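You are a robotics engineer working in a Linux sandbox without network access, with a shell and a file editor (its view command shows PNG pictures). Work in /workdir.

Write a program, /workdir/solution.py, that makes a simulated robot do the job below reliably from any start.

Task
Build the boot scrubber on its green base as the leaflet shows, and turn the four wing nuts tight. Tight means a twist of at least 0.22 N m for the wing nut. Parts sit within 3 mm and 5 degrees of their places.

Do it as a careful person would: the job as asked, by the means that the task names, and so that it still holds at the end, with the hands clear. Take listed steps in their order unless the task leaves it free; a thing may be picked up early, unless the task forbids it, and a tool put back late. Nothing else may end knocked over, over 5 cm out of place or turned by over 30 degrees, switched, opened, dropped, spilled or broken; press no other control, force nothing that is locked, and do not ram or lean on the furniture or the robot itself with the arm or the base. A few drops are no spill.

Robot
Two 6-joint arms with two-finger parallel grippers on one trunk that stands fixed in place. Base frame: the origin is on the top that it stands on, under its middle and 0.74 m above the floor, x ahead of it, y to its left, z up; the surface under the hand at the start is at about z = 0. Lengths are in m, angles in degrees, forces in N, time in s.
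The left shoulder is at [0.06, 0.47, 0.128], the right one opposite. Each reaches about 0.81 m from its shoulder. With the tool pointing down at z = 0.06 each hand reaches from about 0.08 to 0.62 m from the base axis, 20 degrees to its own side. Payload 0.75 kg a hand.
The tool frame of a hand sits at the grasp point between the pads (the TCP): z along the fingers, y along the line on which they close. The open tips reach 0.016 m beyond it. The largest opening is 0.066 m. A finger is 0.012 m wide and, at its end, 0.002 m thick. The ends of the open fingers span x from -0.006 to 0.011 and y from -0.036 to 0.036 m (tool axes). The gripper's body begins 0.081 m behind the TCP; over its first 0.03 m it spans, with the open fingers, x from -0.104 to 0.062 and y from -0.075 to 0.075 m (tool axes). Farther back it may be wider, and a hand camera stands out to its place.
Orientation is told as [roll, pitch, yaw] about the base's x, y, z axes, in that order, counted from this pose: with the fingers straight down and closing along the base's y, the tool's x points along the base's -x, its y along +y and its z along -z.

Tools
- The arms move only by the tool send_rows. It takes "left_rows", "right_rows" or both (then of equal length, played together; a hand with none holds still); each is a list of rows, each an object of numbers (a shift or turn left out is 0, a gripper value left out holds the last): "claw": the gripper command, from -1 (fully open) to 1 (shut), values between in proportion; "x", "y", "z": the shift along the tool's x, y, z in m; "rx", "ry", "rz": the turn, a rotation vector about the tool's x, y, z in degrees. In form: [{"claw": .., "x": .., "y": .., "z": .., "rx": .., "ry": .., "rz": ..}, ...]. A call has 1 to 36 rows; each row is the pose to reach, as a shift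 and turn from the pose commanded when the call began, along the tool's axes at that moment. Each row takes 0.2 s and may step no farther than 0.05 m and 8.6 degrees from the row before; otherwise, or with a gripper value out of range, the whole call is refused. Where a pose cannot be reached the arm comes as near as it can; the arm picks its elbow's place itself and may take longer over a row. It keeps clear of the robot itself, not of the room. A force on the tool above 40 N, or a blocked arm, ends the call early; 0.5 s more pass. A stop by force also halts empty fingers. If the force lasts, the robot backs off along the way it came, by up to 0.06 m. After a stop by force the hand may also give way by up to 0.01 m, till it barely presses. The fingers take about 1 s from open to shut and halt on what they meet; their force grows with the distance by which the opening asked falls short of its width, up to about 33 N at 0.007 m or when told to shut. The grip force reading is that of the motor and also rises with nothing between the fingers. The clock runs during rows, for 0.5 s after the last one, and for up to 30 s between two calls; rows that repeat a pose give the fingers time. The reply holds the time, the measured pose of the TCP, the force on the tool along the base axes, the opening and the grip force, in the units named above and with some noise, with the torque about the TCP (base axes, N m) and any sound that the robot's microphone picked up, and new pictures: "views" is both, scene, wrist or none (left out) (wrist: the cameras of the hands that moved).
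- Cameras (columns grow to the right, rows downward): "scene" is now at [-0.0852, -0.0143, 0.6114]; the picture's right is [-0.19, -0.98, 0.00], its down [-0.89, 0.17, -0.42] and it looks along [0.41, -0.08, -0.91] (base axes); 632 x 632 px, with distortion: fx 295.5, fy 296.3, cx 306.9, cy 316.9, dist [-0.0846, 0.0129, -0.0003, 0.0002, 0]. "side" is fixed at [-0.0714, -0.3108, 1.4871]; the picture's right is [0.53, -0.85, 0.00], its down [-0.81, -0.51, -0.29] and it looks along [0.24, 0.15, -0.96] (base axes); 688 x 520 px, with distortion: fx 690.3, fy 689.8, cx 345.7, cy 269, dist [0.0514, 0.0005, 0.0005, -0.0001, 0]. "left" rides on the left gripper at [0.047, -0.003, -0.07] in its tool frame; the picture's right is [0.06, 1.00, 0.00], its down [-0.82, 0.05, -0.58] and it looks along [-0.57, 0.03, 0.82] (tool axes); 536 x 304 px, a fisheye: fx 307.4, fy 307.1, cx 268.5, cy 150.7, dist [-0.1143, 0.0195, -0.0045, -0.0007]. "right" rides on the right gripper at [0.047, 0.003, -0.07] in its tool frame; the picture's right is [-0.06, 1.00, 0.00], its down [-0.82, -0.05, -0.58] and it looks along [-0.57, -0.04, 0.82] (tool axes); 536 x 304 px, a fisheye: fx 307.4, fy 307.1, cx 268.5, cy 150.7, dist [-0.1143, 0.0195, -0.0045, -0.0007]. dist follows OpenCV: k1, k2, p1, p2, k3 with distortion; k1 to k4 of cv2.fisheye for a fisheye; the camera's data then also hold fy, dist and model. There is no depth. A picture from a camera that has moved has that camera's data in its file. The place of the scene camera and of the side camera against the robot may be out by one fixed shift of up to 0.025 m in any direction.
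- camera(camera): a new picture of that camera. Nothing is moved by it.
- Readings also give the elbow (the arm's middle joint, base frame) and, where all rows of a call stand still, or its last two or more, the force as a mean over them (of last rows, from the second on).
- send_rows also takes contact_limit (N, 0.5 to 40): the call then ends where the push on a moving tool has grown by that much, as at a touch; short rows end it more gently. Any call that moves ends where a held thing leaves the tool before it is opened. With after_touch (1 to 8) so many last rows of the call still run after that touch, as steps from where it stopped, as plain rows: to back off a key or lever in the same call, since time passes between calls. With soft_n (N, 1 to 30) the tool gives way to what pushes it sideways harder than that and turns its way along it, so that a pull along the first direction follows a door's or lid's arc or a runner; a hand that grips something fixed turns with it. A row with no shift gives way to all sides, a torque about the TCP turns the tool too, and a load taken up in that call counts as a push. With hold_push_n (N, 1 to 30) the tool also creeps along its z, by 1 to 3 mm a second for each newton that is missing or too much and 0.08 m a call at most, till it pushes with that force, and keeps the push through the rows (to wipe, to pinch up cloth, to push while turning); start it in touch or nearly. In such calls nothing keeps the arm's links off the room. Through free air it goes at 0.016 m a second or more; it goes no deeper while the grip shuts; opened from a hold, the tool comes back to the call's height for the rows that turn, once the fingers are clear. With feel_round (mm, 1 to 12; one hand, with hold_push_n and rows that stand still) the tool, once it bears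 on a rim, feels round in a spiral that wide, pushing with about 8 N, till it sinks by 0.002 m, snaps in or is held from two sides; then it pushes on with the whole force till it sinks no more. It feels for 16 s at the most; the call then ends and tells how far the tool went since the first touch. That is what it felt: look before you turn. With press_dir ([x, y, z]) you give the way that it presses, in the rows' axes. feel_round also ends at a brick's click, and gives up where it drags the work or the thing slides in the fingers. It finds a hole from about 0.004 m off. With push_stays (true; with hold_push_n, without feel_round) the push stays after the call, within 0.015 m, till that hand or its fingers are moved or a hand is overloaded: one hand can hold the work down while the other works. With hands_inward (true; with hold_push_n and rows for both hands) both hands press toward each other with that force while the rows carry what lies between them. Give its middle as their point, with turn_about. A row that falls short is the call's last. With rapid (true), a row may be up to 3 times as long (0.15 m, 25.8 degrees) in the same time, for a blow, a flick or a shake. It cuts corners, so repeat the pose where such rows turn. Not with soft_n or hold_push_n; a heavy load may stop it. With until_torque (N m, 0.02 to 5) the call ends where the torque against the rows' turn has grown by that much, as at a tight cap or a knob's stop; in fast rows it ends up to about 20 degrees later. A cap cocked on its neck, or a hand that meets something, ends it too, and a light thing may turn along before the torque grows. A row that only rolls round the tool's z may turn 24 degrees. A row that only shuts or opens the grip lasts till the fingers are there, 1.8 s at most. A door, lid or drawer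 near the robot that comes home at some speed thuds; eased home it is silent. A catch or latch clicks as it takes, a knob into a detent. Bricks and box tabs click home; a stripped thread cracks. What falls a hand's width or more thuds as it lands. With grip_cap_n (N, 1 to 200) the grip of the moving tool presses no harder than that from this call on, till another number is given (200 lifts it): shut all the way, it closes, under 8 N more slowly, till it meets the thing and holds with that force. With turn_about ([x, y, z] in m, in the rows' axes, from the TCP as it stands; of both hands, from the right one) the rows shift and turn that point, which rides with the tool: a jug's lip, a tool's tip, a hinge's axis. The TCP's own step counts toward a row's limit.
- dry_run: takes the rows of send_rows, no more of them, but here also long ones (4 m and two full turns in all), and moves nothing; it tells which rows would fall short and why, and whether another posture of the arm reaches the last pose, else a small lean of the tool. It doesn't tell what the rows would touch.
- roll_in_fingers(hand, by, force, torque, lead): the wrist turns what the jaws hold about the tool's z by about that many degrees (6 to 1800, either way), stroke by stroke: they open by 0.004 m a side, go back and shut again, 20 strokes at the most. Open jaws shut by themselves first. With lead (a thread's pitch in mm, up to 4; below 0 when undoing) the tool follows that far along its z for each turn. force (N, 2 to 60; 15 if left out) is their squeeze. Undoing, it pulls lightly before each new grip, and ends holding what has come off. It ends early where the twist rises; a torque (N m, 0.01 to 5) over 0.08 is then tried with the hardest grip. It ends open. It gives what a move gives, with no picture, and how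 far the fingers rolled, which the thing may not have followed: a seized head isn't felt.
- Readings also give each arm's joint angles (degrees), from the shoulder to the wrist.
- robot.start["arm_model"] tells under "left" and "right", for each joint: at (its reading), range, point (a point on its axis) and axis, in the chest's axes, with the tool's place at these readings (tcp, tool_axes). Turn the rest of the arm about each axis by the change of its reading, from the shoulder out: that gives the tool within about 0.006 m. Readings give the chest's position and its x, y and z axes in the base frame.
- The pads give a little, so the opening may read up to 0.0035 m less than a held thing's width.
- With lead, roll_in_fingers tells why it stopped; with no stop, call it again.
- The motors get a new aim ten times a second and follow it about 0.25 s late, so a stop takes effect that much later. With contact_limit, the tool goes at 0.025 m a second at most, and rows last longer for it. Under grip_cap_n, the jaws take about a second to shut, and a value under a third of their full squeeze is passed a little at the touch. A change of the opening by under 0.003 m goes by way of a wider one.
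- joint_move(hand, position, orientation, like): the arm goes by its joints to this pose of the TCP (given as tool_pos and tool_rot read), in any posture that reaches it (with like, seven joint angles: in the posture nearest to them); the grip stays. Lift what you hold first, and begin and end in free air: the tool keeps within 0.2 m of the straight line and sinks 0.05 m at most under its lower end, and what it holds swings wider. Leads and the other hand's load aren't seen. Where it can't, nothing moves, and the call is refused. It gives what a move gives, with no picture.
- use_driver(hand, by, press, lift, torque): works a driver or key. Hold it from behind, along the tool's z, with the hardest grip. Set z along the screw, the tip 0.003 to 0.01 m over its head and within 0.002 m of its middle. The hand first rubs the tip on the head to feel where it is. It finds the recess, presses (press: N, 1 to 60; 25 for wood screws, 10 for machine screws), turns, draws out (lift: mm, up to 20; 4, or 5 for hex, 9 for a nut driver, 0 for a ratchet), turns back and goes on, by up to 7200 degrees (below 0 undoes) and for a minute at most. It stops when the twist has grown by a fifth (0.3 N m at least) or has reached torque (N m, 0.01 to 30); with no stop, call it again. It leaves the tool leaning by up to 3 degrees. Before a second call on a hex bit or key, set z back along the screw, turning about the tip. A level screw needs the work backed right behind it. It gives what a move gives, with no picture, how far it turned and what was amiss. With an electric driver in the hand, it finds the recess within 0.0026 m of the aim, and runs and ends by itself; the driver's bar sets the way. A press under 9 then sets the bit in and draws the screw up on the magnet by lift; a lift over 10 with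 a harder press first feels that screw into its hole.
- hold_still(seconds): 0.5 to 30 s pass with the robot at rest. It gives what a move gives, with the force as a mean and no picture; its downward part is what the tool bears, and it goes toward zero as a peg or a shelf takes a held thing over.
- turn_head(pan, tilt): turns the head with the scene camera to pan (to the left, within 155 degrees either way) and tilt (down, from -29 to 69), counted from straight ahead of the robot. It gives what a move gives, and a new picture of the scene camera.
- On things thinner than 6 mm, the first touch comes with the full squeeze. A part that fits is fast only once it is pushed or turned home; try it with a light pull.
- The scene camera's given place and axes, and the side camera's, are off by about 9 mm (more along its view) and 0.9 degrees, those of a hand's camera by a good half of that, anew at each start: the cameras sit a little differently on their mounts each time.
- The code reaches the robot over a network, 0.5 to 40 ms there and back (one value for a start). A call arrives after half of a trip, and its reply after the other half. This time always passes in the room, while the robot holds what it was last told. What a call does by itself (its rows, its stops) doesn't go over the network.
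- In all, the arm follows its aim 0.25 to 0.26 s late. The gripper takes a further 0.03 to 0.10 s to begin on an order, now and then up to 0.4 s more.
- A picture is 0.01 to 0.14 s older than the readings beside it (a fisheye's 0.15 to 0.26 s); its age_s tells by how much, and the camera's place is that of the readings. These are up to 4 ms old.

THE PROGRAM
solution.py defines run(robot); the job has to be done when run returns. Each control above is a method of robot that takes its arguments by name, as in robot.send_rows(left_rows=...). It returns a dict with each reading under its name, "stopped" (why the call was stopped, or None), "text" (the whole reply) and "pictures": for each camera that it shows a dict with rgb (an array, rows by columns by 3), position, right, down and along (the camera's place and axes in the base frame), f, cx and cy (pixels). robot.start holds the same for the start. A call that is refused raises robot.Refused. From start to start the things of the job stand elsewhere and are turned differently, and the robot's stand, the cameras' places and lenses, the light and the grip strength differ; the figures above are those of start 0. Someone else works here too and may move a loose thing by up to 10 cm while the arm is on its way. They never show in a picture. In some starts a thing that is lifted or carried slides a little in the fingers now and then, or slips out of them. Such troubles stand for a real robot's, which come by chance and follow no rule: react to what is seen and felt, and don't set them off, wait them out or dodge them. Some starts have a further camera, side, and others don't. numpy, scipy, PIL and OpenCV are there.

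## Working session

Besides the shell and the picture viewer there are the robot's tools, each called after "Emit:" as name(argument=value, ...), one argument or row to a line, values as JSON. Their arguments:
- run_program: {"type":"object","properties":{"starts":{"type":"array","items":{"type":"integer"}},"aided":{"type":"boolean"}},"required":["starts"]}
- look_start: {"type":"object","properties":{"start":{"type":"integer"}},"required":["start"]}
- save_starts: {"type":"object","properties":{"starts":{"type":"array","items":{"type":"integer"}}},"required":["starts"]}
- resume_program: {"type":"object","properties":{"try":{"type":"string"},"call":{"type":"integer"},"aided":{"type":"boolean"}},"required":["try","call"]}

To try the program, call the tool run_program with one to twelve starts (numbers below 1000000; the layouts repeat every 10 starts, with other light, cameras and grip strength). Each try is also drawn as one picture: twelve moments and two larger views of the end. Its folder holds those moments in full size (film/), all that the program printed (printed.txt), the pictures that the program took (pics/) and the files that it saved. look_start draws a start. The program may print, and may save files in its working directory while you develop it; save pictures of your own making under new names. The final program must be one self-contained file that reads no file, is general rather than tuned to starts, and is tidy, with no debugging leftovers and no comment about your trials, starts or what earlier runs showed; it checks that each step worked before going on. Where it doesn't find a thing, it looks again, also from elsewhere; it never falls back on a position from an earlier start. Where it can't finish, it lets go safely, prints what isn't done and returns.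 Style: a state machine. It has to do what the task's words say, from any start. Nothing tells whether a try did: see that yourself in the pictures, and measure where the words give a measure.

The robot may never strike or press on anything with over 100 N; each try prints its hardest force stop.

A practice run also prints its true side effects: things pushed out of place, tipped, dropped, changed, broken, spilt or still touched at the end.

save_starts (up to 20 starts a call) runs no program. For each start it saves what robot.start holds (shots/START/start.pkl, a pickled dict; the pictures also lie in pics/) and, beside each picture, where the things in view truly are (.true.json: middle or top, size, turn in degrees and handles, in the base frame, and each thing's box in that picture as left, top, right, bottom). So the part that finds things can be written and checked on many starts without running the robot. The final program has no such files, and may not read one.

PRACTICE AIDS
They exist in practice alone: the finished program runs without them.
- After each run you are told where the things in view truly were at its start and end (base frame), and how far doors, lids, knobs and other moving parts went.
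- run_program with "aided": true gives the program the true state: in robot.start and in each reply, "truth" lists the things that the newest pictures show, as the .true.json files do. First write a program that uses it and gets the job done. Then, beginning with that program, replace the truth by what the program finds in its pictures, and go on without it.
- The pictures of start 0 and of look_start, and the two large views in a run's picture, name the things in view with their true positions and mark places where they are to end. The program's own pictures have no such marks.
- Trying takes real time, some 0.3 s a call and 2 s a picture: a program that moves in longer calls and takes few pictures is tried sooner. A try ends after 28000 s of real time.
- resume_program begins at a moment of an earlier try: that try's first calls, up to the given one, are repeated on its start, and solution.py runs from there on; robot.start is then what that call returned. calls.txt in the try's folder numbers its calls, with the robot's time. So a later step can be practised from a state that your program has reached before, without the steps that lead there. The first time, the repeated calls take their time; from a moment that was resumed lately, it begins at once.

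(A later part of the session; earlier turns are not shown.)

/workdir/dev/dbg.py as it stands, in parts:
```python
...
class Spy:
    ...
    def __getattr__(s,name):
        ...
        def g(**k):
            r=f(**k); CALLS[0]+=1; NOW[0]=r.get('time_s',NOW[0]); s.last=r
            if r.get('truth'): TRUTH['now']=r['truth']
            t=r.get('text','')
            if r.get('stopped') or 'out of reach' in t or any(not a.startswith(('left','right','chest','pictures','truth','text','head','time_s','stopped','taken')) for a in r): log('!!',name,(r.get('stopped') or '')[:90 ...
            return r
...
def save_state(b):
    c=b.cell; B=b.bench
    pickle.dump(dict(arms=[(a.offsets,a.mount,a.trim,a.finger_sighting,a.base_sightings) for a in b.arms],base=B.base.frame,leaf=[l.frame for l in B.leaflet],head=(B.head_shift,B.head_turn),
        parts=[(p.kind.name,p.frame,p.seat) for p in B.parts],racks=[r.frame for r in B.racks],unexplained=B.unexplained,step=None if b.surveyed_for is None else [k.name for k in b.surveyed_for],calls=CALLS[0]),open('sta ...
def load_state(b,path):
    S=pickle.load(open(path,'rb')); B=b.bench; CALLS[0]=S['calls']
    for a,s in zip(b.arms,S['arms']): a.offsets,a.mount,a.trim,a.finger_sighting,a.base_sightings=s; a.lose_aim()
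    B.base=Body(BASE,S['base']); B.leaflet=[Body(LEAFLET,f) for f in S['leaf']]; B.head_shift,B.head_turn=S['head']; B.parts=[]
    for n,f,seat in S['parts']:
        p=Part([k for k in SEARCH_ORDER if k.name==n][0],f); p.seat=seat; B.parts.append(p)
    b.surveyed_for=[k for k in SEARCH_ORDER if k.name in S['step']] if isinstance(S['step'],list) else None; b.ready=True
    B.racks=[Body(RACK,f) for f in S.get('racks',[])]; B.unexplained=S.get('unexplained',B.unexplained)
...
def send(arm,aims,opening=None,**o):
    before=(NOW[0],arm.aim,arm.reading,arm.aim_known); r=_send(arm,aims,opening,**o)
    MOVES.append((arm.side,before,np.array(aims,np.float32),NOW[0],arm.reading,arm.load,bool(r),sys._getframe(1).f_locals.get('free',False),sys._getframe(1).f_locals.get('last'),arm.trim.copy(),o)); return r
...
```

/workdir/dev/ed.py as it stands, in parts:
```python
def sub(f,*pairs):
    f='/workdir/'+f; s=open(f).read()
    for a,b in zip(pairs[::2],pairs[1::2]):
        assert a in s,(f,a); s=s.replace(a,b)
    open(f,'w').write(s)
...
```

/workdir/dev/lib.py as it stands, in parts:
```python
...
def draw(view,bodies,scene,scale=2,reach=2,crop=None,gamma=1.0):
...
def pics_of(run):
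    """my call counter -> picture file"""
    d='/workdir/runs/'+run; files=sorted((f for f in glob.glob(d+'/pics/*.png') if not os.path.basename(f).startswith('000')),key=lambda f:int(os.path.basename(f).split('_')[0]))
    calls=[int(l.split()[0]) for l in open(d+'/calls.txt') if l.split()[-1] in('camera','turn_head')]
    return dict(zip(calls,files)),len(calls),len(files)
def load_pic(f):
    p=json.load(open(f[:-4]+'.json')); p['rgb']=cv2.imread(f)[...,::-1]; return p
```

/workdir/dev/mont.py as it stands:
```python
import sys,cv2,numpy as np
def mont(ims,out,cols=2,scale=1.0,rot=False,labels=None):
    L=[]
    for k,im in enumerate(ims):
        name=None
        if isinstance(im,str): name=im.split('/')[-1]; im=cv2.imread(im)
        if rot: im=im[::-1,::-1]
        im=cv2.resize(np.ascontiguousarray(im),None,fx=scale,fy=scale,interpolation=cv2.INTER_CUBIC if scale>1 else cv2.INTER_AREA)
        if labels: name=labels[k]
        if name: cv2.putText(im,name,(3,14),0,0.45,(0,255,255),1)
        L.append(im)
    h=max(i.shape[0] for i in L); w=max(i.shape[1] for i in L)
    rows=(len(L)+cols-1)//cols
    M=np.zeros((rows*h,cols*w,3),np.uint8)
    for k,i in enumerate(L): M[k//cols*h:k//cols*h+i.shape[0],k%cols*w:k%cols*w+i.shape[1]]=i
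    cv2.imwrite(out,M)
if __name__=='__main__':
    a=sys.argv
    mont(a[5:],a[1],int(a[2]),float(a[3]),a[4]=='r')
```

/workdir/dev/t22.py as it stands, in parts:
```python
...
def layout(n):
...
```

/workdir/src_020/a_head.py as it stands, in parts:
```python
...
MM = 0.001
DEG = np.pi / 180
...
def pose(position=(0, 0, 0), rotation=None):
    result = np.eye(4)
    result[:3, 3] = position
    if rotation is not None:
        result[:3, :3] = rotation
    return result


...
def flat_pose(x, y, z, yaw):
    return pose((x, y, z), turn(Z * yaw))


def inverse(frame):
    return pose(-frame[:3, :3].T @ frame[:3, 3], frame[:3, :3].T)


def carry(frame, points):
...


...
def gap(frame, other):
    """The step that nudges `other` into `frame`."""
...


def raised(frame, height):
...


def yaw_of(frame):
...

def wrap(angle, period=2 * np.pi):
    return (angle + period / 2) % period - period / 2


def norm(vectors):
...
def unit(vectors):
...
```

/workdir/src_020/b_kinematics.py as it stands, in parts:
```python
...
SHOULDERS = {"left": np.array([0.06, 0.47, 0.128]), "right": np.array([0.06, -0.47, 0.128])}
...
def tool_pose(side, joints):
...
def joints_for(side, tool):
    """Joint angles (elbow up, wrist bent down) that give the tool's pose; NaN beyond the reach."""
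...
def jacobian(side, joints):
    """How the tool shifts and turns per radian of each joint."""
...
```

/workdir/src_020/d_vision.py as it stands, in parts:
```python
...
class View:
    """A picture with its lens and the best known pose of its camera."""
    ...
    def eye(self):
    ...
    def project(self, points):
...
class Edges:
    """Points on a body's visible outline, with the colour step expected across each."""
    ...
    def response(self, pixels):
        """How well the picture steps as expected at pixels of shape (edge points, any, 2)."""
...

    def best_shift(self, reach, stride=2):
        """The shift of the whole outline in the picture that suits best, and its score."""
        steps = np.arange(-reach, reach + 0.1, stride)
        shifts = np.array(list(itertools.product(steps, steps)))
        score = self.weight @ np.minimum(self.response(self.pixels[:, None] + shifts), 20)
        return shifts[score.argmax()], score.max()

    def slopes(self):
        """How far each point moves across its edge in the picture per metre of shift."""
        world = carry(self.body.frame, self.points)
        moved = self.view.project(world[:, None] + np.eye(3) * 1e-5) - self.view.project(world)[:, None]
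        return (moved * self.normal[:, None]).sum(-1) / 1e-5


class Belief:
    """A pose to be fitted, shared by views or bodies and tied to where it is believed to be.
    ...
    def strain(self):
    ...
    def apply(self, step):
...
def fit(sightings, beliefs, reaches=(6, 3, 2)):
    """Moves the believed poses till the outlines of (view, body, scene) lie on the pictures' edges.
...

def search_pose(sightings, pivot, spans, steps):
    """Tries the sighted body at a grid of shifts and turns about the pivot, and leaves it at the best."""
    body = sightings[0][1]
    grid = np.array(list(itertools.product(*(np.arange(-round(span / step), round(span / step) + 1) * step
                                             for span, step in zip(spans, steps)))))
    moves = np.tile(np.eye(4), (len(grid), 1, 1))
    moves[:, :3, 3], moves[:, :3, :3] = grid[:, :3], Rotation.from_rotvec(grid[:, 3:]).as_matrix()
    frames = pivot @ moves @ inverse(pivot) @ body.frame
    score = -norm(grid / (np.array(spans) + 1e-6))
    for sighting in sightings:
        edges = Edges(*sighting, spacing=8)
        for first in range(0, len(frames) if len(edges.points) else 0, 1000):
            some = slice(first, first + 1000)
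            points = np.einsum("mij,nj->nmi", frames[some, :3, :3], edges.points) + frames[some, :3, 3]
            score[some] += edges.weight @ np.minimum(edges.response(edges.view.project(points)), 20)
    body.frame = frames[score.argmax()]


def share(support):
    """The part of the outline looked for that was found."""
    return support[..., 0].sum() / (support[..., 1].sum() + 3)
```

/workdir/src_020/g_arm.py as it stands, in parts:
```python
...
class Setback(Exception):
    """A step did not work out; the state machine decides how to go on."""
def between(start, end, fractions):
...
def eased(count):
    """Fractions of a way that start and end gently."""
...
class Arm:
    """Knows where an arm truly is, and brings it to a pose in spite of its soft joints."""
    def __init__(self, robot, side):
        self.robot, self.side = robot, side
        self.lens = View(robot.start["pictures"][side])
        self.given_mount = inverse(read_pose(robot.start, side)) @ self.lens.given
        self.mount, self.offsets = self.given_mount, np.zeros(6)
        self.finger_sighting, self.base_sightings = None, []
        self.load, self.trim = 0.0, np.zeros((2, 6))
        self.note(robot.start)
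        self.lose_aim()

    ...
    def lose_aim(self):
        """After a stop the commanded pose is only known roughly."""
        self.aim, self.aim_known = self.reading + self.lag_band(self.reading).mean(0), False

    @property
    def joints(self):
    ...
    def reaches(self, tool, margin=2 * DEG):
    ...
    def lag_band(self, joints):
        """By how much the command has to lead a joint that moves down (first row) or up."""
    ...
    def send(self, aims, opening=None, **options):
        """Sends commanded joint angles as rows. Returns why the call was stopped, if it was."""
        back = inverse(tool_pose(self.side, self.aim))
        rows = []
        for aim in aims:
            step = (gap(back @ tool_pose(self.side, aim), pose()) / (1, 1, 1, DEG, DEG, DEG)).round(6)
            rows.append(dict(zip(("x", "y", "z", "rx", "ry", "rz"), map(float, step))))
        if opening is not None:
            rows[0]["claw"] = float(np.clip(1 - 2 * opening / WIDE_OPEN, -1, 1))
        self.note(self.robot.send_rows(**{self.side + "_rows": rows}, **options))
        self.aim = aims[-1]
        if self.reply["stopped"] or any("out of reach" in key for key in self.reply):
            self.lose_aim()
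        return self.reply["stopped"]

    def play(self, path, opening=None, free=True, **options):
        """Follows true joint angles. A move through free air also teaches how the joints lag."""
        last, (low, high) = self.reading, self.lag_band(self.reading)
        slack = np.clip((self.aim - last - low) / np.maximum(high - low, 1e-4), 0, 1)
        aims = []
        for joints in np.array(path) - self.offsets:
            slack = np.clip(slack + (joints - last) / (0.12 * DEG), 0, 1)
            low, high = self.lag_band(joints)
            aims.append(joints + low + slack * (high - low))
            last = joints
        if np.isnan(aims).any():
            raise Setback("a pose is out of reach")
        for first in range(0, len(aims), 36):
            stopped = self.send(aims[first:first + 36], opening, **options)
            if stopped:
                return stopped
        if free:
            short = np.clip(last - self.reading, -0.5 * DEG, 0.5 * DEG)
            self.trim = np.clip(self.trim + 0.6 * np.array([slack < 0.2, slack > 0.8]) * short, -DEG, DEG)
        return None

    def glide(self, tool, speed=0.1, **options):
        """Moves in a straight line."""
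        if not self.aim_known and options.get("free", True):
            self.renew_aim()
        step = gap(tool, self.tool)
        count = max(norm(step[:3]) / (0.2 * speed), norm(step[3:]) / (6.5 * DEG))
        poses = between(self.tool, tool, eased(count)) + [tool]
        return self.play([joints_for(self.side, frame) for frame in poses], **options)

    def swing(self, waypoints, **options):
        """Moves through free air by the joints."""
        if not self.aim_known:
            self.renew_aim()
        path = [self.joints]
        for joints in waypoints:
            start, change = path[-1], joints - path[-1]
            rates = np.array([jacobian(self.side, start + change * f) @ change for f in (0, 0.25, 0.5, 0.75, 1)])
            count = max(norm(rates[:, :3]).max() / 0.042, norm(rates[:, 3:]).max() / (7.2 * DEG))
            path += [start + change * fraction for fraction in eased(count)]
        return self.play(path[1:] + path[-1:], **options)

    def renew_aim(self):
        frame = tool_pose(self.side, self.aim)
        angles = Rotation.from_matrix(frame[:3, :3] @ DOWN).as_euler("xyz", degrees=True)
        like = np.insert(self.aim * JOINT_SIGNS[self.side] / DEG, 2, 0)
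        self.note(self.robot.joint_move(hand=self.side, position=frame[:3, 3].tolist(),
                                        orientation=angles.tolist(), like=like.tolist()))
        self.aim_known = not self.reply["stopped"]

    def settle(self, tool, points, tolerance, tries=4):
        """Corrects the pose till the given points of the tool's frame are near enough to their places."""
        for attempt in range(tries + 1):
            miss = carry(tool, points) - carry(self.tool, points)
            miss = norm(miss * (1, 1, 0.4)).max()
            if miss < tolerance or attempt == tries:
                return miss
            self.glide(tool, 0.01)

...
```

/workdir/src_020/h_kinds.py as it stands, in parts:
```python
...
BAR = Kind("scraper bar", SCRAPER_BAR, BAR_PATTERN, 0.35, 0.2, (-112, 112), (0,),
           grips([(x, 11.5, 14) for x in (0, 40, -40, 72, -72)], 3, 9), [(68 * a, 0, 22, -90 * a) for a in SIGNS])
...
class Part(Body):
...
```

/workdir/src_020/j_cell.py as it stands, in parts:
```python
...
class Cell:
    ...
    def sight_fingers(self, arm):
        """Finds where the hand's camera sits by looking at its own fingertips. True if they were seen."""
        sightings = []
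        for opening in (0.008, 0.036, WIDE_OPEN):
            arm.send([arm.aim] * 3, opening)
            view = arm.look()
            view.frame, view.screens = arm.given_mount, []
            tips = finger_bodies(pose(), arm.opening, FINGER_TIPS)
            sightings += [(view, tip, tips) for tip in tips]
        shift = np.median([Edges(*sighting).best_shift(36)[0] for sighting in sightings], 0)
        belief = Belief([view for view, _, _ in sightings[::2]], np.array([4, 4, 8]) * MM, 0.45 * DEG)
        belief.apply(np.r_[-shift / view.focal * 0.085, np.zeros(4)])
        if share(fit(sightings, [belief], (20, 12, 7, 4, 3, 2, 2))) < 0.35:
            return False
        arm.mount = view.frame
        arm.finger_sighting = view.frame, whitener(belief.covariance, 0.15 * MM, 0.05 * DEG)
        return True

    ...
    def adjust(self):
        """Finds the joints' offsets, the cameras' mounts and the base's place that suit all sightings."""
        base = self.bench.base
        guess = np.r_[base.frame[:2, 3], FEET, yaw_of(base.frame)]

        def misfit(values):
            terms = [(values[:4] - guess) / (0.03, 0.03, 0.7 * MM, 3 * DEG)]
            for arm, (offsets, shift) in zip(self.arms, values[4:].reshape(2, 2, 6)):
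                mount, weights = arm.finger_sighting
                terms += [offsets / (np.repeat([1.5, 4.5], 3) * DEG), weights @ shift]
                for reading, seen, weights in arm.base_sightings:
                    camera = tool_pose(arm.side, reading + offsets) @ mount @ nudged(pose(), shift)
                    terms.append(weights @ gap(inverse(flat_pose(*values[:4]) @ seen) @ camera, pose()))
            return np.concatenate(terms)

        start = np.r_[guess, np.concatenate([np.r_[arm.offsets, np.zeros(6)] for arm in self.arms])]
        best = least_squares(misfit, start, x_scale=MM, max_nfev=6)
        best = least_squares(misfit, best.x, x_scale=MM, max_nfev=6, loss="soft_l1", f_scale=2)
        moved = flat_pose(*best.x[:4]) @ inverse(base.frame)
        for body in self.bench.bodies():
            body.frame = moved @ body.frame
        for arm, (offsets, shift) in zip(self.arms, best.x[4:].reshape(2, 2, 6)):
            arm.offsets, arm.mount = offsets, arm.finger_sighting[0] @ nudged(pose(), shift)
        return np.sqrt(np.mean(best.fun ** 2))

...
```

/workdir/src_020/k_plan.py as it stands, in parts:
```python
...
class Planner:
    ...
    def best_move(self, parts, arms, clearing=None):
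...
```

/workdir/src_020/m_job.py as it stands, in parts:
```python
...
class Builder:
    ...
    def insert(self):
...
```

```bash
cd /workdir/dev; cat > t26.py <<'E'
from lib import *
class A: pass
for s in (35,39,30):
  M=pickle.load(open('../runs/020_start%d/moves.pkl'%s,'rb'))
  for sd in SHOULDERS:
    segs=[[]]
    for side,(t0,aim0,r0,known),aims,t1,r1,load,stop,free,last,trim,o in M:
        if side!=sd: continue
        if stop or not known: 
            if segs[-1]: segs.append([])
            continue
        if not(free and last is not None): continue
        a=A(); a.side=side; a.load=load; a.trim=0; band=Arm.lag_band(a,r1)
        path=np.r_[aim0[None],aims]; dr=r1-r0; tail=aims[-1]-path[max(0,len(path)-6)]
        if abs(last-r1).max()>3*DEG: continue
        sign=np.where((abs(dr)>0.12*DEG)&(np.sign(tail)==np.sign(dr)),np.sign(dr),0)
        segs[-1].append((aims[-1].astype(float),sign,aims[-1]-r1-np.where(sign>0,band[1],band[0]),t1))
    for S in segs:
        if len(S)<25: continue
        rows=[];y=[];rows2=[];rows3=[]
        for aim,sign,res,t in S:
            Ji=np.linalg.inv(jacobian(sd,aim)); T=tool_pose(sd,aim); p=T[:3,3]
            B=np.eye(6); B[:3,3:]=-np.array([[0,-p[2],p[1]],[p[2],0,-p[0]],[-p[1],p[0],0]])
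            for j in range(6):
                if sign[j]: rows.append((Ji@B)[j]); rows2.append(np.eye(6)[j]); y.append(res[j]); rows3.append(np.r_[(Ji@B)[j],(Ji@B)[j]*(t-S[0][3])/1000])
        rows,rows2,rows3,y=map(np.array,(rows,rows2,rows3,y))
        out=[]
        for Rr in (rows2,rows,rows3):
            g=np.linalg.lstsq(Rr,y,rcond=None)[0]; out.append(np.std(y-Rr@g)/DEG)
        g=np.linalg.lstsq(rows,y,rcond=None)[0]
        print(s,sd,len(S),'t %.0f-%.0f'%(S[0][3],S[-1][3]),'raw %.2f'%(np.sqrt(np.mean(y**2))/DEG),'joint-const %.2f G %.2f G+t %.2f'%tuple(out),'G',(g*[1e3,1e3,1e3,57.3,57.3,57.3]).round(2))
E
python3 t26.py; sed -n 70,88p ../runs/020_start31/log.txt | cut -c1-220; sed -n 310,334p ../runs/020_start30/log.txt | cut -c1-220
```

```text
35 left 42 t 8-290 raw 0.20 joint-const 0.19 G 0.18 G+t 0.18 G [ 0.29 -0.38  0.61 -0.06 -0.05  0.05]
35 left 172 t 298-2190 raw 0.27 joint-const 0.26 G 0.25 G+t 0.23 G [ 0.86 -0.53 -0.41  0.02  0.06  0.13]
35 left 39 t 2236-2922 raw 0.20 joint-const 0.19 G 0.19 G+t 0.19 G [ 0.08  0.04 -0.35 -0.   -0.04  0.01]
35 right 94 t 27-1238 raw 0.56 joint-const 0.53 G 0.32 G+t 0.25 G [-0.16  1.66  1.09  0.21 -0.5  -0.12]
35 right 60 t 1258-1801 raw 0.16 joint-const 0.16 G 0.16 G+t 0.16 G [ 0.02  0.12  0.45  0.05 -0.03  0.  ]
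35 right 74 t 1858-3049 raw 0.25 joint-const 0.20 G 0.20 G+t 0.20 G [-0.34  0.77 -0.25  0.14  0.06  0.01]
39 left 305 t 12-2472 raw 0.26 joint-const 0.24 G 0.22 G+t 0.22 G [-0.6   0.31  0.33 -0.07  0.04 -0.03]
39 right 172 t 25-2510 raw 0.27 joint-const 0.27 G 0.27 G+t 0.26 G [ 0.58  0.25  0.24  0.05 -0.04 -0.01]
30 left 159 t 6-3896 raw 0.39 joint-const 0.37 G 0.37 G+t 0.29 G [-1.13 -0.16  0.09 -0.1   0.05 -0.14]
30 right 249 t 18-2138 raw 0.23 joint-const 0.23 G 0.22 G+t 0.22 G [-0.03  0.07 -0.13  0.04 -0.    0.02]
30 right 50 t 2179-2523 raw 0.19 joint-const 0.18 G 0.18 G+t 0.17 G [ 0.24  0.71  0.81  0.07  0.04 -0.07]
30 right 87 t 2621-3175 raw 0.23 joint-const 0.22 G 0.22 G+t 0.21 G [-0.43 -0.62 -0.85 -0.08  0.03  0.04]
[85 184 c6] == inspect left red sole brush seat 1 tilt 0 at [167. 352.   0.] 11 to [265. 124.]
[86 190 c6]   go_and_see l True
[87 190 c6]    fit d087_2_pinpoint.jpg 98/113 | 0.2 -0.7 0.0 -0.0 -0.0 -0.4
[87 190 c6]   pinpoint True [164. 351.   0.] 7.9
[87 190 c6] == grasp left red sole brush seat 1 tilt 0 at [164. 351.   0.] 8 to [265. 124.]
[89 194 c6]    fit d089_3_still_there.jpg 22/23 | 0.2 -0.2 0.1 0.0 -0.0 -0.3
[89 194 c6]    agree 0.86 still_there
[89 194 c6]   still_there True
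[90 196 c6]      glide l z 63.1 err [ 0.1  0.3 -0.2 -0.1 -0.   0.4] F [0.9, 0.0, 1.9] o 42.0 
[91 197 c6] !! send_rows  {} ['left hand out of reach, approached as far as the arm can']
[91 197 c6]      glide l z 28.1 err [-0.   0.1 24.5 -0.   0.   0.4] F [0.0, -0.3, 1.6] o 42.0 
[93 199 c6] !! send_rows  {} ['left hand out of reach, approached as far as the arm can']
[93 199 c6]      glide l z 23.1 err [ 0.1 -0.  28.7 -0.1 -0.1  0.5] F [0.0, 0.4, 0.3] o 42.0 
[95 201 c6] !! send_rows  {} ['left hand out of reach, approached as far as the arm can']
[95 201 c6]      glide l z 23.1 err [ 0.5 -0.7 28.  -0.2 -0.2  0.6] F [0.9, -0.9, 1.0] o 42.0 
[97 202 c6] !! send_rows  {} ['left hand out of reach, approached as far as the arm can']
[97 202 c6]      glide l z 23.1 err [ 1.  -1.1 27.1 -0.2 -0.3  0.6] F [0.3, -0.2, 1.9] o 42.0 
[97 202 c6] SETBACK grasp Setback('the fingers did not get down') 
[97 202 c6] == recover
[279 619 c14]      open r 32.0 -> 31.9
[279 619 c14] == verify
[280 622 c14]      glide r z 98.7 err [-0.6  0.7  0.5 -0.1  0.   0.3] F [0.1, 0.1, -2.9] o 31.9 
[282 622 c14]    fit d282_5_verify.jpg 22/24 19/41 89/91 165/205 | 0.7 -0.1 0.3 -0.0 -0.3 0.3 | 0.0 -0.1 -0.2 0.1 -0.0 -0.0 | 0.4 0.3 0.0 -0.1 0.1 -0.0
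[282 622 c14] == choose
[289 651 c15] stock sid(292,-336) sid(292,-440) cov(230,-564) scr(513,111) scr(251,365) spa(581,-99) spa(399,-608) spa(474,-246) spa(421,-373) win(401,-538) win(443,-164) win(491,-360) win(695,-203)
[289 651 c15] == inspect left scraper bar seat 0 tilt 16 at [251. 366.   0.] -175 to [ 247. -148.]
[291 663 c15]   go_and_see l True
[292 663 c15]    fit d292_6_pinpoint.jpg 119/273 | 0.4 0.6 0.1 0.1 0.0 0.2
[292 663 c15]    fit d292_7_pinpoint.jpg 241/275 | 0.0 0.1 -1.0 0.0 0.0 0.1
[292 663 c15]   pinpoint True [254.9 364.6  -1. ] -173.9
[292 663 c15] == grasp left scraper bar seat 0 tilt 16 at [255. 365.  -1.] -174 to [ 247. -148.]
[294 666 c16]    fit d294_8_still_there.jpg 64/116 | -0.1 -0.5 -0.0 0.0 -0.0 0.6
[294 666 c16]   still_there True
[295 668 c16]      glide l z 67.2 err [ 0.3 -0.4 -0.1 -0.2 -0.2 -0.4] F [0.2, -0.9, 2.4] o 21.6 
[296 671 c16]      glide l z 33.5 err [ 0.1 -1.   0.  -0.  -0.1  0. ] F [-0.5, -0.3, 2.4] o 21.6 
[297 672 c16]      glide l z 28.7 err [ 1.7  0.8  0.2 -0.   0.   0.4] F [-0.2, -1.4, 1.4] o 21.6 
[298 674 c16]      glide l z 28.7 err [-0.6  0.5 -1.  -0.   0.   0. ] F [2.3, -2.4, -0.8] o 21.6 
[299 675 c16]      glide l z 28.7 err [-1.1 -0.6 -0.9 -0.1  0.1 -0.5] F [-1.7, -0.8, -1.2] o 21.6 
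[300 676 c16]      open l 0.0 -> 3.3
[301 679 c16]      glide l z 90.9 err [-1.   0.6 -0.4  0.2  0.3  0.5] F [0.2, 0.7, -2.7] o 3.3 
[301 679 c16] == bring
[301 679 c16] SETBACK bring Setback('a pose is out of reach') 
[301 679 c16] == recover
[302 680 c16]      open r 39.9 -> 40.0
```

```bash
cd /workdir/dev; cat > t27.py <<'E'
from lib import *
L=[]
for f in glob.glob('../runs/020_start*/moves.pkl'):
  for side,(t0,aim0,r0,known),aims,t1,r1,load,stop,free,last,trim,o in pickle.load(open(f,'rb')):
    T=tool_pose(side,r1); d=T[:3,3]-SHOULDERS[side]
    if norm(d[:2])<0.21 and T[2,3]<0.09: L.append((round(norm(d[:2])*1e3),round(T[2,3]*1e3),f[-12:-10],side,tuple((r1/DEG).round()),last is not None and round(abs(last-r1).max()/DEG)))
seen=set()
for l in sorted(L):
    k=(l[0]//4,l[1]//10,l[2])
    if k not in seen: seen.add(k); print(*l[:4],np.array(l[4]),l[5])
E
python3 t27.py | head -40
cat > t28.py <<'E'
from t22 import *
from dbg import load_state
import dbg
b=layout(0); load_state(b,'../runs/020_start30/state_282.pkl'); B=b.bench; arm=b.arms[0]
part=Part(BAR,flat_pose(.2549,.3646,-.001,-173.9*DEG)); B.parts=[p for p in B.parts if p.seat is not None]+[part]
m=b.planner.best_move([part],[arm]); print(m.grip.tilt/DEG,m.seat,arm.offsets/DEG)
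for h in (0,0.05,0.113,0.123,0.14,0.15):
    for d in (0,0.03,0.06,0.09):
        T=raised(m.target@m.grip.tool,h); T=pose(unit((SHOULDERS['left']-T[:3,3])*(1,1,0))*d)@T
        print(h,d,(joints_for('left',T)-arm.offsets)/DEG,arm.reaches(T,5*DEG))
E
python3 t28.py 2>&1 | tail -30
```

```text
155 73 39 right [-11. -39. 155.   7.  58. -45.] 0
157 83 31 left [-46. -32. 148.  -3.  65. -61.] 5
158 57 31 left [-49. -29. 152.   2.  58. -55.] 1
160 54 31 left [-48. -29. 152.   2.  56. -56.] 10
160 60 31 left [-49. -29. 152.   2.  58. -57.] 1
160 73 31 left [-49. -31. 150.   2.  61. -56.] 1
161 88 31 left [-49. -32. 147.   2.  65. -57.] 0
161 90 31 left [-49. -33. 147.   2.  65. -56.] 0
162 49 31 left [-49. -27. 152.   2.  54. -57.] 8
164 46 31 left [-48. -27. 153.   2.  53. -55.] False
164 66 31 left [-48. -30. 150.   2.  59. -56.] 0
172 69 30 right [ 24. -36. 154.   0.  52.   2.] 1
182 82 30 left [-59. -34. 151.  17.  57. 104.] 0
184 31 30 right [-26. -18. 150.  -0.  49. -22.] False
185 88 30 right [-26. -27. 143.  -0.  64. -22.] 0
186 67 30 left [-57. -31. 152.  18.  52. 104.] 0
187 22 35 left [-29. -17. 151.  -0.  45. -46.] False
187 73 30 right [-26. -25. 145.  -0.  59. -22.] 1
187 77 35 left [-29. -26. 145.  -1.  60. -45.] 0
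188 27 35 left [-29. -18. 151.  -0.  46. -46.] 0
188 63 35 left [-29. -24. 147.  -0.  56. -46.] 0
188 74 30 right [-26. -25. 145.  -0.  59. -22.] 1
192 28 30 left [-54. -22. 156.  21.  40. 102.] 0
193 34 30 left [-54. -23. 155.  21.  42. 102.] 0
197 67 30 right [ 91. -21. 145. -13.  58. 106.] 0
199 75 30 right [ 57. -16. 140.  17.  67.  56.] 1
200 70 30 right [  3. -24. 147.  12.  55. -69.] 3
200 80 30 right [ 56. -17. 139.  15.  67.  57.] 0
201 30 39 right [  7. -14. 147.  -2.  48.   8.] False
201 87 39 right [  7. -23. 141.  -2.  62.   8.] 0
202 71 39 right [  7. -21. 143.  -2.  58.   8.] 0
209 19 30 right [ 68. -10. 146.   1.  46.   4.] 1
16.0 0 [-0.019  0.031  0.071  0.389  0.237  1.726]
0 0 [ -71.171   43.545   57.436   -6.011   63.586 -161.314] False
0 0.03 [ -71.073   36.666   69.965   -6.356   57.974 -160.553] True
0 0.06 [ -70.963   30.753   80.391   -6.717   53.499 -159.845] True
0 0.09 [ -70.838   25.372   89.559   -7.095   49.749 -159.154] True
0.05 0 [ -71.171   41.878   50.862   -5.692   71.79  -162.159] False
0.05 0.03 [ -71.073   34.167   64.569   -5.937   65.829 -161.449] False
0.05 0.06 [ -70.963   27.722   75.52    -6.188   61.357 -160.832] True
0.05 0.09 [ -70.838   21.914   84.948   -6.443   57.769 -160.261] True
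0.113 0 [ -71.171   43.347   36.09    -5.45    85.039 -163.382] False
0.113 0.03 [ -71.073   33.305   53.986   -5.583   77.225 -162.575] False
0.113 0.06 [ -70.963   25.855   66.411   -5.735   72.281 -161.988] False
0.113 0.09 [ -70.838   19.401   76.551   -5.892   68.623 -161.487] False
0.123 0 [ -71.171   44.334   32.307   -5.436   87.824 -163.629] False
0.123 0.03 [ -71.073   33.483   51.766   -5.545   79.259 -162.763] False
0.123 0.06 [ -70.963   25.797   64.594   -5.684   74.148 -162.169] False
0.123 0.09 [ -70.838   19.215   74.917   -5.828   70.436 -161.672] False
0.14 0 [ -71.171   47.522   22.882   -5.447   94.037 -164.178] False
0.14 0.03 [ -71.073   34.063   47.496   -5.495   82.934 -163.096] False
0.14 0.06 [ -70.963   25.879   61.213   -5.608   77.433 -162.481] False
0.14 0.09 [ -70.838   19.048   71.919   -5.733   73.586 -161.984] False
0.15 0 [nan nan nan nan nan nan] False
0.15 0.03 [ -71.073   34.605   44.617   -5.474   85.262 -163.305] False
0.15 0.06 [ -70.963   26.044   59.031   -5.572   79.441 -162.667] False
0.15 0.09 [ -70.838   19.044   70.015   -5.684   75.486 -162.168] False
```

```bash
cd /workdir; sed -n 170,180p runs/020_start33/log.txt | cut -c1-250; grep -n -B7 "left the tool" runs/020_start35/log.txt | cut -c1-200; grep -n -B14 "slid too far" runs/020_start35/log.txt | cut -c1-200 | head -40; grep -h "held" runs/020_start35/log.txt | awk '{print $1,$5,$(NF-6),$(NF-5),$(NF-4),$(NF-3),$(NF-2),$(NF-1),$NF}' | head -60 | column -c 200
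```

```text
[156 304 c8]   still_there True
[157 306 c8]      glide l z 62.6 err [ 0.6  0.2 -0.4  0.   0.3 -0.1] F [0.0, -0.7, 1.5] o 42.0 
[158 309 c8]      glide l z 27.6 err [ 0.2 -0.1  0.2  0.1 -0.1 -0.4] F [1.3, -0.6, 1.9] o 42.0 
[159 310 c8]      glide l z 22.6 err [-0.6  0.4 -0.1 -0.  -0.3  0.4] F [0.3, 0.0, 1.2] o 42.0 
[160 312 c8]      open l 0.0 -> 27.0
[161 314 c8]      glide l z 87.0 err [-1.3 -0.5 -0.3  0.  -0.1  0. ] F [-0.4, 0.0, -3.4] o 27.0 
[161 314 c8] == bring
[162 316 c8] !! send_rows stopped in row 9 (left hand): the held thing left the tool; the commanded pose is now the  {} []
[162 316 c8] SETBACK bring Setback('the left arm was stopped on its way') 
[162 316 c8] == recover
[163 317 c8]      open l 8.0 -> 8.1
623-[543 1232 c31]    fit d543_9_still_there.jpg 29/48 | -0.9 -0.1 0.1 0.0 -0.0 -0.1
624-[543 1232 c31]    agree 0.91 still_there
625-[543 1232 c31]   still_there True
626-[544 1234 c31]      glide r z 69.7 err [-0.1  0.1  1.   0.5  0.3  0.1] F [-1.4, 0.3, 1.9] o 48.0 
627-[545 1237 c31]      glide r z 38.3 err [-0.4  0.7  0.8  0.5  0.   0.3] F [-0.3, 0.5, 2.2] o 48.0 
628-[546 1238 c31]      glide r z 33.8 err [-0.3 -0.1 -0.9 -0.1  0.   0.2] F [-0.5, -0.5, 2.1] o 48.0 
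629-[547 1240 c31]      open r 0.0 -> 33.6
630:[548 1243 c31] !! send_rows stopped in row 11 (right hand): the held thing left the tool; the commanded pose is now th {} []bash: column: command not found
```

```bash
cd /workdir/dev
cat > /tmp/p1.py <<'E'
import sys; sys.path.insert(0,'/workdir/dev')
from ed import *
sub('src/a_head.py','''def wrap(angle''','''def flattened(frame):
    """The upright pose on the table below a pose."""
    return flat_pose(*frame[:2, 3], 0, yaw_of(frame))


def wrap(angle''')
between('src/d_vision.py','def search_pose','def share','''def best_nudge(sightings, pivot, spans, steps):
    """Tries the sighted bodies at a grid of shifts and turns about the pivot. Returns the best such move."""
    grid = np.array(list(itertools.product(*(np.arange(-round(span / step), round(span / step) + 1) * step
                                             for span, step in zip(spans, steps)))))
    moves = np.tile(np.eye(4), (len(grid), 1, 1))
    moves[:, :3, 3], moves[:, :3, :3] = grid[:, :3], Rotation.from_rotvec(grid[:, 3:]).as_matrix()
    moves = pivot @ moves @ inverse(pivot)
    score = -norm(grid / (np.array(spans) + 1e-6))
    for sighting in sightings:
        edges = Edges(*sighting, spacing=8)
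        world = carry(edges.body.frame, edges.points)
        for first in range(0, len(moves) if len(world) else 0, 1000):
            some = slice(first, first + 1000)
            points = np.einsum("mij,nj->nmi", moves[some, :3, :3], world) + moves[some, :3, 3]
            score[some] += edges.weight @ np.minimum(edges.response(edges.view.project(points)), 20)
    return moves[score.argmax()]


def search_pose(sightings, pivot, spans, steps):
    body = sightings[0][1]
    body.frame = best_nudge(sightings, pivot, spans, steps) @ body.frame


''')
between('src/d_vision.py','    def best_shift','    def slopes','')
sub('src/j_cell.py','''        shift = np.median([Edges(*sighting).best_shift(36)[0] for sighting in sightings], 0)
        belief = Belief([view for view, _, _ in sightings[::2]], np.array([4, 4, 8]) * MM, 0.45 * DEG)
        belief.apply(np.r_[-shift / view.focal * 0.085, np.zeros(4)])
        if share(fit(sightings, [belief], (20, 12, 7, 4, 3, 2, 2))) < 0.35:
''','''        nudge = best_nudge(sightings, view.frame, (0.012, 0.012, 0.018, 0, 0, 0), (0.7 * MM, 0.7 * MM, 2 * MM, 1, 1, 1))
        belief = Belief([view for view, _, _ in sightings[::2]], np.array([4, 4, 8]) * MM, 0.45 * DEG)
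        belief.apply(gap(inverse(nudge @ view.frame) @ view.frame, pose()))
        if share(fit(sightings, [belief], (7, 5, 4, 3, 2, 2))) < 0.35:
''','''            arm.offsets, arm.mount = offsets,''','''            arm.calibration, arm.mount = offsets,''','np.r_[arm.offsets, np.zeros(6)]','np.r_[arm.calibration, np.zeros(6)]')
sub('src/g_arm.py','''        self.mount, self.offsets = self.given_mount, np.zeros(6)
''','''        self.mount, self.calibration, self.correction = self.given_mount, np.zeros(6), np.zeros(6)
''','''        self.aim, self.aim_known = self.reading + self.lag_band(self.reading).mean(0), False

''','''        self.aim, self.aim_age = self.reading + self.lag_band(self.reading).mean(0), np.inf

    def correct(self, tool=None):
        """Takes the hand to be at the pose where it was seen; with none, goes by the calibration alone."""
        self.correction = 0 if tool is None else joints_for(self.side, tool) - self.reading - self.calibration

    @property
    def offsets(self):
        return self.calibration + self.correction

''','''        self.aim = aims[-1]
''','''        self.aim, self.aim_age = aims[-1], self.aim_age + 1
''','''        aims = []
        for joints in''','''        aims, speed = [self.aim], 3 if options.get("rapid") else 1
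        for joints in''','''            aims.append(joints + low + slack * (high - low))
            last = joints
        if np.isnan(aims).any():
            raise Setback("a pose is out of reach")
        for first in range(0, len(aims), 36):
''','''            aim, last = joints + low + slack * (high - low), joints
            aims += list(np.linspace(aims[-1], aim, int(self.stride(aims[-1], aim) / speed) + 2)[1:])
        for first in range(1, len(aims), 36):
''','''        last, (low, high) = self.reading''','''        if np.isnan(path).any():
            raise Setback("a pose is out of reach")
        last, (low, high) = self.reading''','''        if free:
            short = np.clip(last - self.reading, -0.5 * DEG, 0.5 * DEG)
            self.trim = np.clip(self.trim + 0.6 * np.array([slack < 0.2, slack > 0.8]) * short, -DEG, DEG)
        return None
''','''        if free:
            short = np.clip(last - self.reading, -0.5 * DEG, 0.5 * DEG)
            gain = 0.35 + 0.08 * np.array([slack < 0.2, slack > 0.8])
            self.trim = np.clip(0.95 * self.trim + gain * short, -0.8 * DEG, 0.8 * DEG)
        return None

    def stride(self, start, end):
        """The length of a move, in the longest rows that the robot takes."""
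        rates = np.array([jacobian(self.side, joints) @ (end - start) for joints in np.linspace(start, end, 3)])
        return max(norm(rates[:, :3]).max() / 0.047, norm(rates[:, 3:]).max() / (8.2 * DEG))
''','''        if not self.aim_known and options.get("free", True):''','''        if self.aim_age == np.inf and options.get("free", True):''',
'''        if not self.aim_known:
            self.renew_aim()''','''        if self.aim_age > 8:
            self.renew_aim()''','''            start, change = path[-1], joints - path[-1]
            rates = np.array([jacobian(self.side, start + change * f) @ change for f in (0, 0.25, 0.5, 0.75, 1)])
            count = max(norm(rates[:, :3]).max() / 0.042, norm(rates[:, 3:]).max() / (7.2 * DEG))
            path += [start + change * fraction for fraction in eased(count)]
''','''            start = path[-1]
            path += [start + (joints - start) * fraction for fraction in eased(1.13 * self.stride(start, joints))]
''','''    def renew_aim(self):
''','''    def renew_aim(self):
        """Rows count from the commanded pose, of which one slowly loses track; this tells it anew."""
''','''        self.aim_known = not self.reply["stopped"]''','''        self.aim_age = np.inf if self.reply["stopped"] else 0''',
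'''            if miss < tolerance or attempt == tries:
                return miss
            self.glide(tool, 0.01)''','''            if miss < tolerance or attempt == tries or self.glide(tool, 0.01, contact_limit=15):
                return miss''')
sub('dev/dbg.py',"arm.reading,arm.aim_known)","arm.reading,arm.aim_age<np.inf)","(a.offsets,a.mount,a.trim","(a.calibration,a.mount,a.trim","a.offsets,a.mount,a.trim,a.finger_sighting,a.base_sightings=s","a.calibration,a.mount,a.trim,a.finger_sighting,a.base_sightings=s","'time_s','stopped','taken')","'time_s','stopped','taken','stops so far')","'time_s','stopped'))}","'time_s','stopped','stops so far'))}")
E
python3 /tmp/p1.py; cat > t29.py <<'E'
from lib import *
for s in (30,31,33,34,35,36,38,39):
    P,a,b=pics_of('020_start%d'%s); calls=sorted(P)
    M=pickle.load(open('../runs/020_start%d/moves.pkl'%s,'rb'))
    st=pickle.load(open('../shots/%d/start.pkl'%(s%10),'rb'))
    for side in SHOULDERS:
        fs=[P[c] for c in calls if side in P[c]][:3]
        if len(fs)<3: continue
        class R: pass
        r=R(); r.start=st; arm=Arm(r,side); it=iter(fs)
        def look(): return View(load_pic(next(it)))
        def send(aims,o): arm.opening=o-0.0001
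        arm.look,arm.send=look,send
        _f=fit; out=[]
        def fit2(*a):
            x=_f(*a); out.append(share(x)); return x
        globals()['fit']=fit2; Cell.sight_fingers.__globals__['fit']=fit2
        t=time.time(); ok=Cell.sight_fingers(None,arm); Cell.sight_fingers.__globals__['fit']=_f
        print(s,side,ok,'%.2f'%out[0],(gap(inverse(arm.given_mount)@arm.mount,pose())*[1e3,1e3,1e3,57.3,57.3,57.3]).round(1),'%.1fs'%(time.time()-t))
E
python3 t29.py; grep -h "sight_fingers" ../runs/020_start3*/log.txt | cut -c1-150 | head -20
```

```text
30 left True 0.53 [1.3 5.  9.  0.2 0.3 0. ] 3.2s
[8 11 c1]    fit sight_fingers 79/130 69/129 81/127 83/128 78/119 78/118 | 0.8 4.8 9.4 0.2 0.3 0.0
[16 23 c1]    fit sight_fingers 69/108 66/106 70/107 41/108 69/101 65/104 | 0.7 -0.0 -3.8 0.4 0.1 0.2
[9 16 c1]    fit sight_fingers 55/103 64/104 54/104 67/104 59/100 67/100 | 1.1 1.0 -7.2 0.0 -0.1 0.0
[18 32 c1]    fit sight_fingers 85/133 71/132 85/130 83/131 82/120 83/122 | -0.5 -1.4 12.2 0.9 -0.4 0.2
[8 13 c1]    fit sight_fingers 72/114 73/115 74/115 75/114 73/110 72/108 | 1.1 1.2 1.3 0.9 -0.2 -0.3
[17 29 c1]    fit sight_fingers 67/107 64/105 68/106 65/107 67/100 67/104 | 2.7 5.1 -4.5 0.3 0.5 -0.5
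[9 16 c1]    fit sight_fingers 37/97 61/98 62/98 63/98 55/95 63/95 | 2.3 5.3 -13.3 -0.1 0.2 0.2
[18 31 c1]    fit sight_fingers 68/109 63/110 70/110 64/109 69/106 69/104 | -3.3 4.0 -1.9 -0.0 -0.4 0.3
[9 15 c1]    fit sight_fingers 49/104 67/106 55/106 69/105 54/103 67/100 | -2.2 2.5 -6.0 0.3 0.1 0.2
[18 32 c1]    fit sight_fingers 76/120 65/119 77/118 66/118 75/112 74/113 | -1.4 -0.9 4.9 0.3 -0.3 -0.1
[9 16 c1]    fit sight_fingers 66/107 66/106 68/106 69/106 65/101 69/103 | 3.8 2.7 -5.3 0.5 -0.2 -0.2
[18 32 c1]    fit sight_fingers 69/108 64/105 69/105 66/108 66/99 70/106 | 6.4 2.7 -3.6 0.0 0.0 0.2
[8 11 c1]    fit sight_fingers 41/135 13/135 41/132 37/133 42/122 43/122 | 2.6 3.9 12.3 -0.2 -0.2 -0.3
[15 21 c1]    fit sight_fingers 38/118 1/118 4/116 6/118 1/110 3/113 | 5.6 -5.6 4.3 0.1 -0.0 -0.2
[22 30 c1]    fit sight_fingers 40/133 8/134 39/130 7/131 42/120 8/121 | 2.2 2.3 12.1 -0.4 0.4 -0.8
[29 40 c2]    fit sight_fingers 38/119 2/119 7/118 7/120 1/110 1/114 | 5.4 -5.7 5.6 0.1 0.0 -0.2
[36 50 c2]    fit sight_fingers 42/134 6/134 40/132 7/132 42/122 8/122 | 2.2 1.7 12.8 -0.4 0.5 -0.8
[43 59 c2]    fit sight_fingers 40/121 1/120 4/118 6/120 1/111 3/115 | 5.4 -5.6 5.9 0.1 -0.0 -0.2
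[50 69 c2]    fit sight_fingers 41/133 9/134 40/130 7/131 41/120 9/121 | 2.3 2.2 12.3 -0.4 0.4 -0.8
[57 79 c3]    fit sight_fingers 39/119 2/118 4/117 6/119 1/110 2/113 | 5.8 -6.1 5.3 0.1 -0.1 -0.2Traceback (most recent call last):
  File "/workdir/dev/t29.py", line 18, in <module>
    t=time.time(); ok=Cell.sight_fingers(None,arm); Cell.sight_fingers.__globals__['fit']=_f
                      ~~~~~~~~~~~~~~~~~~^^^^^^^^^^
  File "/workdir/src/j_cell.py", line 232, in sight_fingers
    if share(fit(sightings, [belief], (7, 5, 4, 3, 2, 2))) < 0.35:
             ~~~^^^^^^^^^^^^^^^^^^^^^^^^^^^^^^^^^^^^^^^^^
  File "/workdir/dev/t29.py", line 16, in fit2
    x=_f(*a); out.append(share(x)); return x
  File "/workdir/dev/t29.py", line 16, in fit2
    x=_f(*a); out.append(share(x)); return x
  File "/workdir/dev/t29.py", line 16, in fit2
    x=_f(*a); out.append(share(x)); return x
  [Previous line repeated 995 more times]
RecursionError: maximum recursion depth exceeded
```

```bash
cd /workdir/dev; python3 - <<'E'
s=open('t29.py').read()
s=s.replace("from lib import *\n","from lib import *\n_f=fit\n").replace("_f=fit; out=[]","out=[]").replace("; Cell.sight_fingers.__globals__['fit']=_f","").replace("globals()['fit']=fit2; ","")
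open('t29.py','w').write(s)
E
python3 t29.py; grep -h "sight_fingers" ../runs/020_start39/log.txt | cut -c1-150
```

```text
30 left True 0.53 [1.3 5.  9.  0.2 0.3 0. ] 3.3s
30 right True 0.46 [ 2.1  0.2 -3.7  0.4  0.   0.2] 3.2s
31 left True 0.58 [ 1.9  1.5 -7.  -0.1 -0.2 -0.2] 3.3s
31 right True 0.49 [ 0.3 -0.9 12.3  0.7 -0.5  0.1] 3.2s
33 left True 0.61 [ 1.2  1.3  1.7  0.8 -0.5 -0.2] 3.4s
33 right True 0.49 [ 2.3  5.9 -4.   0.1  0.2 -0.3] 3.2s
34 left True 0.52 [  1.7   5.3 -13.5  -0.2   0.3   0.3] 3.4s
34 right True 0.50 [-3.4  3.5 -2.  -0.2 -0.3  0.4] 3.2s
35 left True 0.52 [-1.6  2.7 -6.1  0.3  0.1  0.2] 3.2s
35 right True 0.55 [-1.7 -0.6  5.3  0.4  0.1 -0.2] 3.2s
36 left True 0.59 [ 3.3  2.7 -4.7  0.3 -0.2 -0.2] 3.1s
36 right True 0.63 [ 5.1  2.7 -3.2 -0.1  0.2  0.2] 3.2s
38 left True 0.49 [ 1.8  7.2  8.8 -0.   0.4 -0.6] 3.2s
39 left True 0.50 [-2.4  0.4 -2.5  0.3  0.2  0.1] 3.2s
39 right True 0.48 [ 2.   2.3  0.3  0.8 -0.2 -0.4] 3.2s
[9 17 c1]    fit sight_fingers 60/109 37/111 64/110 71/109 59/107 70/104 | -1.1 0.9 -2.6 0.2 -0.1 0.3
[17 30 c1]    fit sight_fingers 73/114 61/113 73/112 60/113 71/106 72/109 | 2.4 2.8 1.3 0.8 -0.1 -0.3
```

```bash
cd /workdir/dev; python3 - <<'E'
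s=open('t29.py').read()
s=s.replace("x=_f(*a); out.append(share(x)); return x","""S,B=a[:2]; B=B[0]; p0=B.pivot.copy(); res=[]
            for re in ((7,5,4,3,2,2),(20,12,7,4,3,2,2),(12,9,7,5,4,3,3,2,2,2)):
                B.apply(gap(inverse(B.pivot)@p0,pose())); x=_f(S,[B],re); res.append('%.2f %s'%(share(x),(B.strain()*B.sigma*1e3)[:3].round(1)))
            print('   start',(gap(inverse(B.start)@p0,pose())*1e3)[:3].round(1),*res); out.append(share(x))
            if (s,side) in((38,'left'),(30,'right')): ims.extend(draw(v,[b for w,b,_ in S if w is v],[c for w,_,c in S if w is v][0],1.3) for v,_,_ in S[::2])
            return x""").replace("_f=fit\n","_f=fit; ims=[]\n").replace("(30,31,33,34,35,36,38,39)","(30,31,33,38,39)")+"mont(ims,'../v/m.png',3,1)\n"
open('t29.py','w').write(s)
E
python3 t29.py
```

```text
   start [2.1 4.9 8. ] 0.53 [1.3 5.  9. ] 0.53 [1.3 5.  9. ] 0.53 [1.3 5.  9.1]
30 left True 0.53 [1.3 5.  9.1 0.2 0.3 0. ] 3.6s
   start [ 2.1 -0.  -4. ] 0.46 [ 2.1  0.2 -3.7] 0.46 [ 2.1  0.2 -3.7] 0.46 [ 2.1  0.2 -3.7]
30 right True 0.46 [ 2.1  0.2 -3.7  0.4  0.   0.2] 3.5s
   start [ 1.4  1.4 -6. ] 0.58 [ 1.9  1.5 -7. ] 0.58 [ 1.9  1.5 -7. ] 0.58 [ 1.9  1.5 -7. ]
31 left True 0.58 [ 1.9  1.5 -7.  -0.1 -0.2 -0.2] 3.6s
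   start [-0.7 -1.4 12. ] 0.49 [ 0.3 -0.9 12.3] 0.49 [ 0.3 -0.9 12.3] 0.49 [ 0.3 -0.9 12.3]
31 right True 0.49 [ 0.3 -0.9 12.3  0.7 -0.5  0.1] 3.4s
   start [0.7 0.  2. ] 0.61 [1.2 1.3 1.7] 0.61 [1.2 1.3 1.7] 0.61 [1.2 1.3 1.7]
33 left True 0.61 [ 1.2  1.3  1.7  0.8 -0.5 -0.2] 3.5s
   start [ 2.8  6.3 -6. ] 0.49 [ 2.3  5.9 -4. ] 0.49 [ 2.3  5.9 -4. ] 0.49 [ 2.3  5.9 -4. ]
33 right True 0.49 [ 2.3  5.9 -4.   0.1  0.2 -0.3] 3.5s
   start [2.8 7.7 8. ] 0.49 [1.8 7.2 8.8] 0.49 [1.8 7.2 8.8] 0.49 [1.8 7.2 8.8]
38 left True 0.49 [ 1.8  7.2  8.8 -0.   0.4 -0.6] 3.5s
   start [-2.1  0.  -2. ] 0.50 [-2.4  0.4 -2.5] 0.50 [-2.4  0.4 -2.5] 0.50 [-2.4  0.4 -2.5]
39 left True 0.50 [-2.4  0.4 -2.5  0.3  0.2  0.1] 3.6s
   start [2.1 1.4 0. ] 0.48 [2.  2.3 0.3] 0.48 [2.  2.3 0.3] 0.48 [2.  2.3 0.3]
39 right True 0.48 [ 2.   2.3  0.3  0.8 -0.2 -0.4] 3.5s
```

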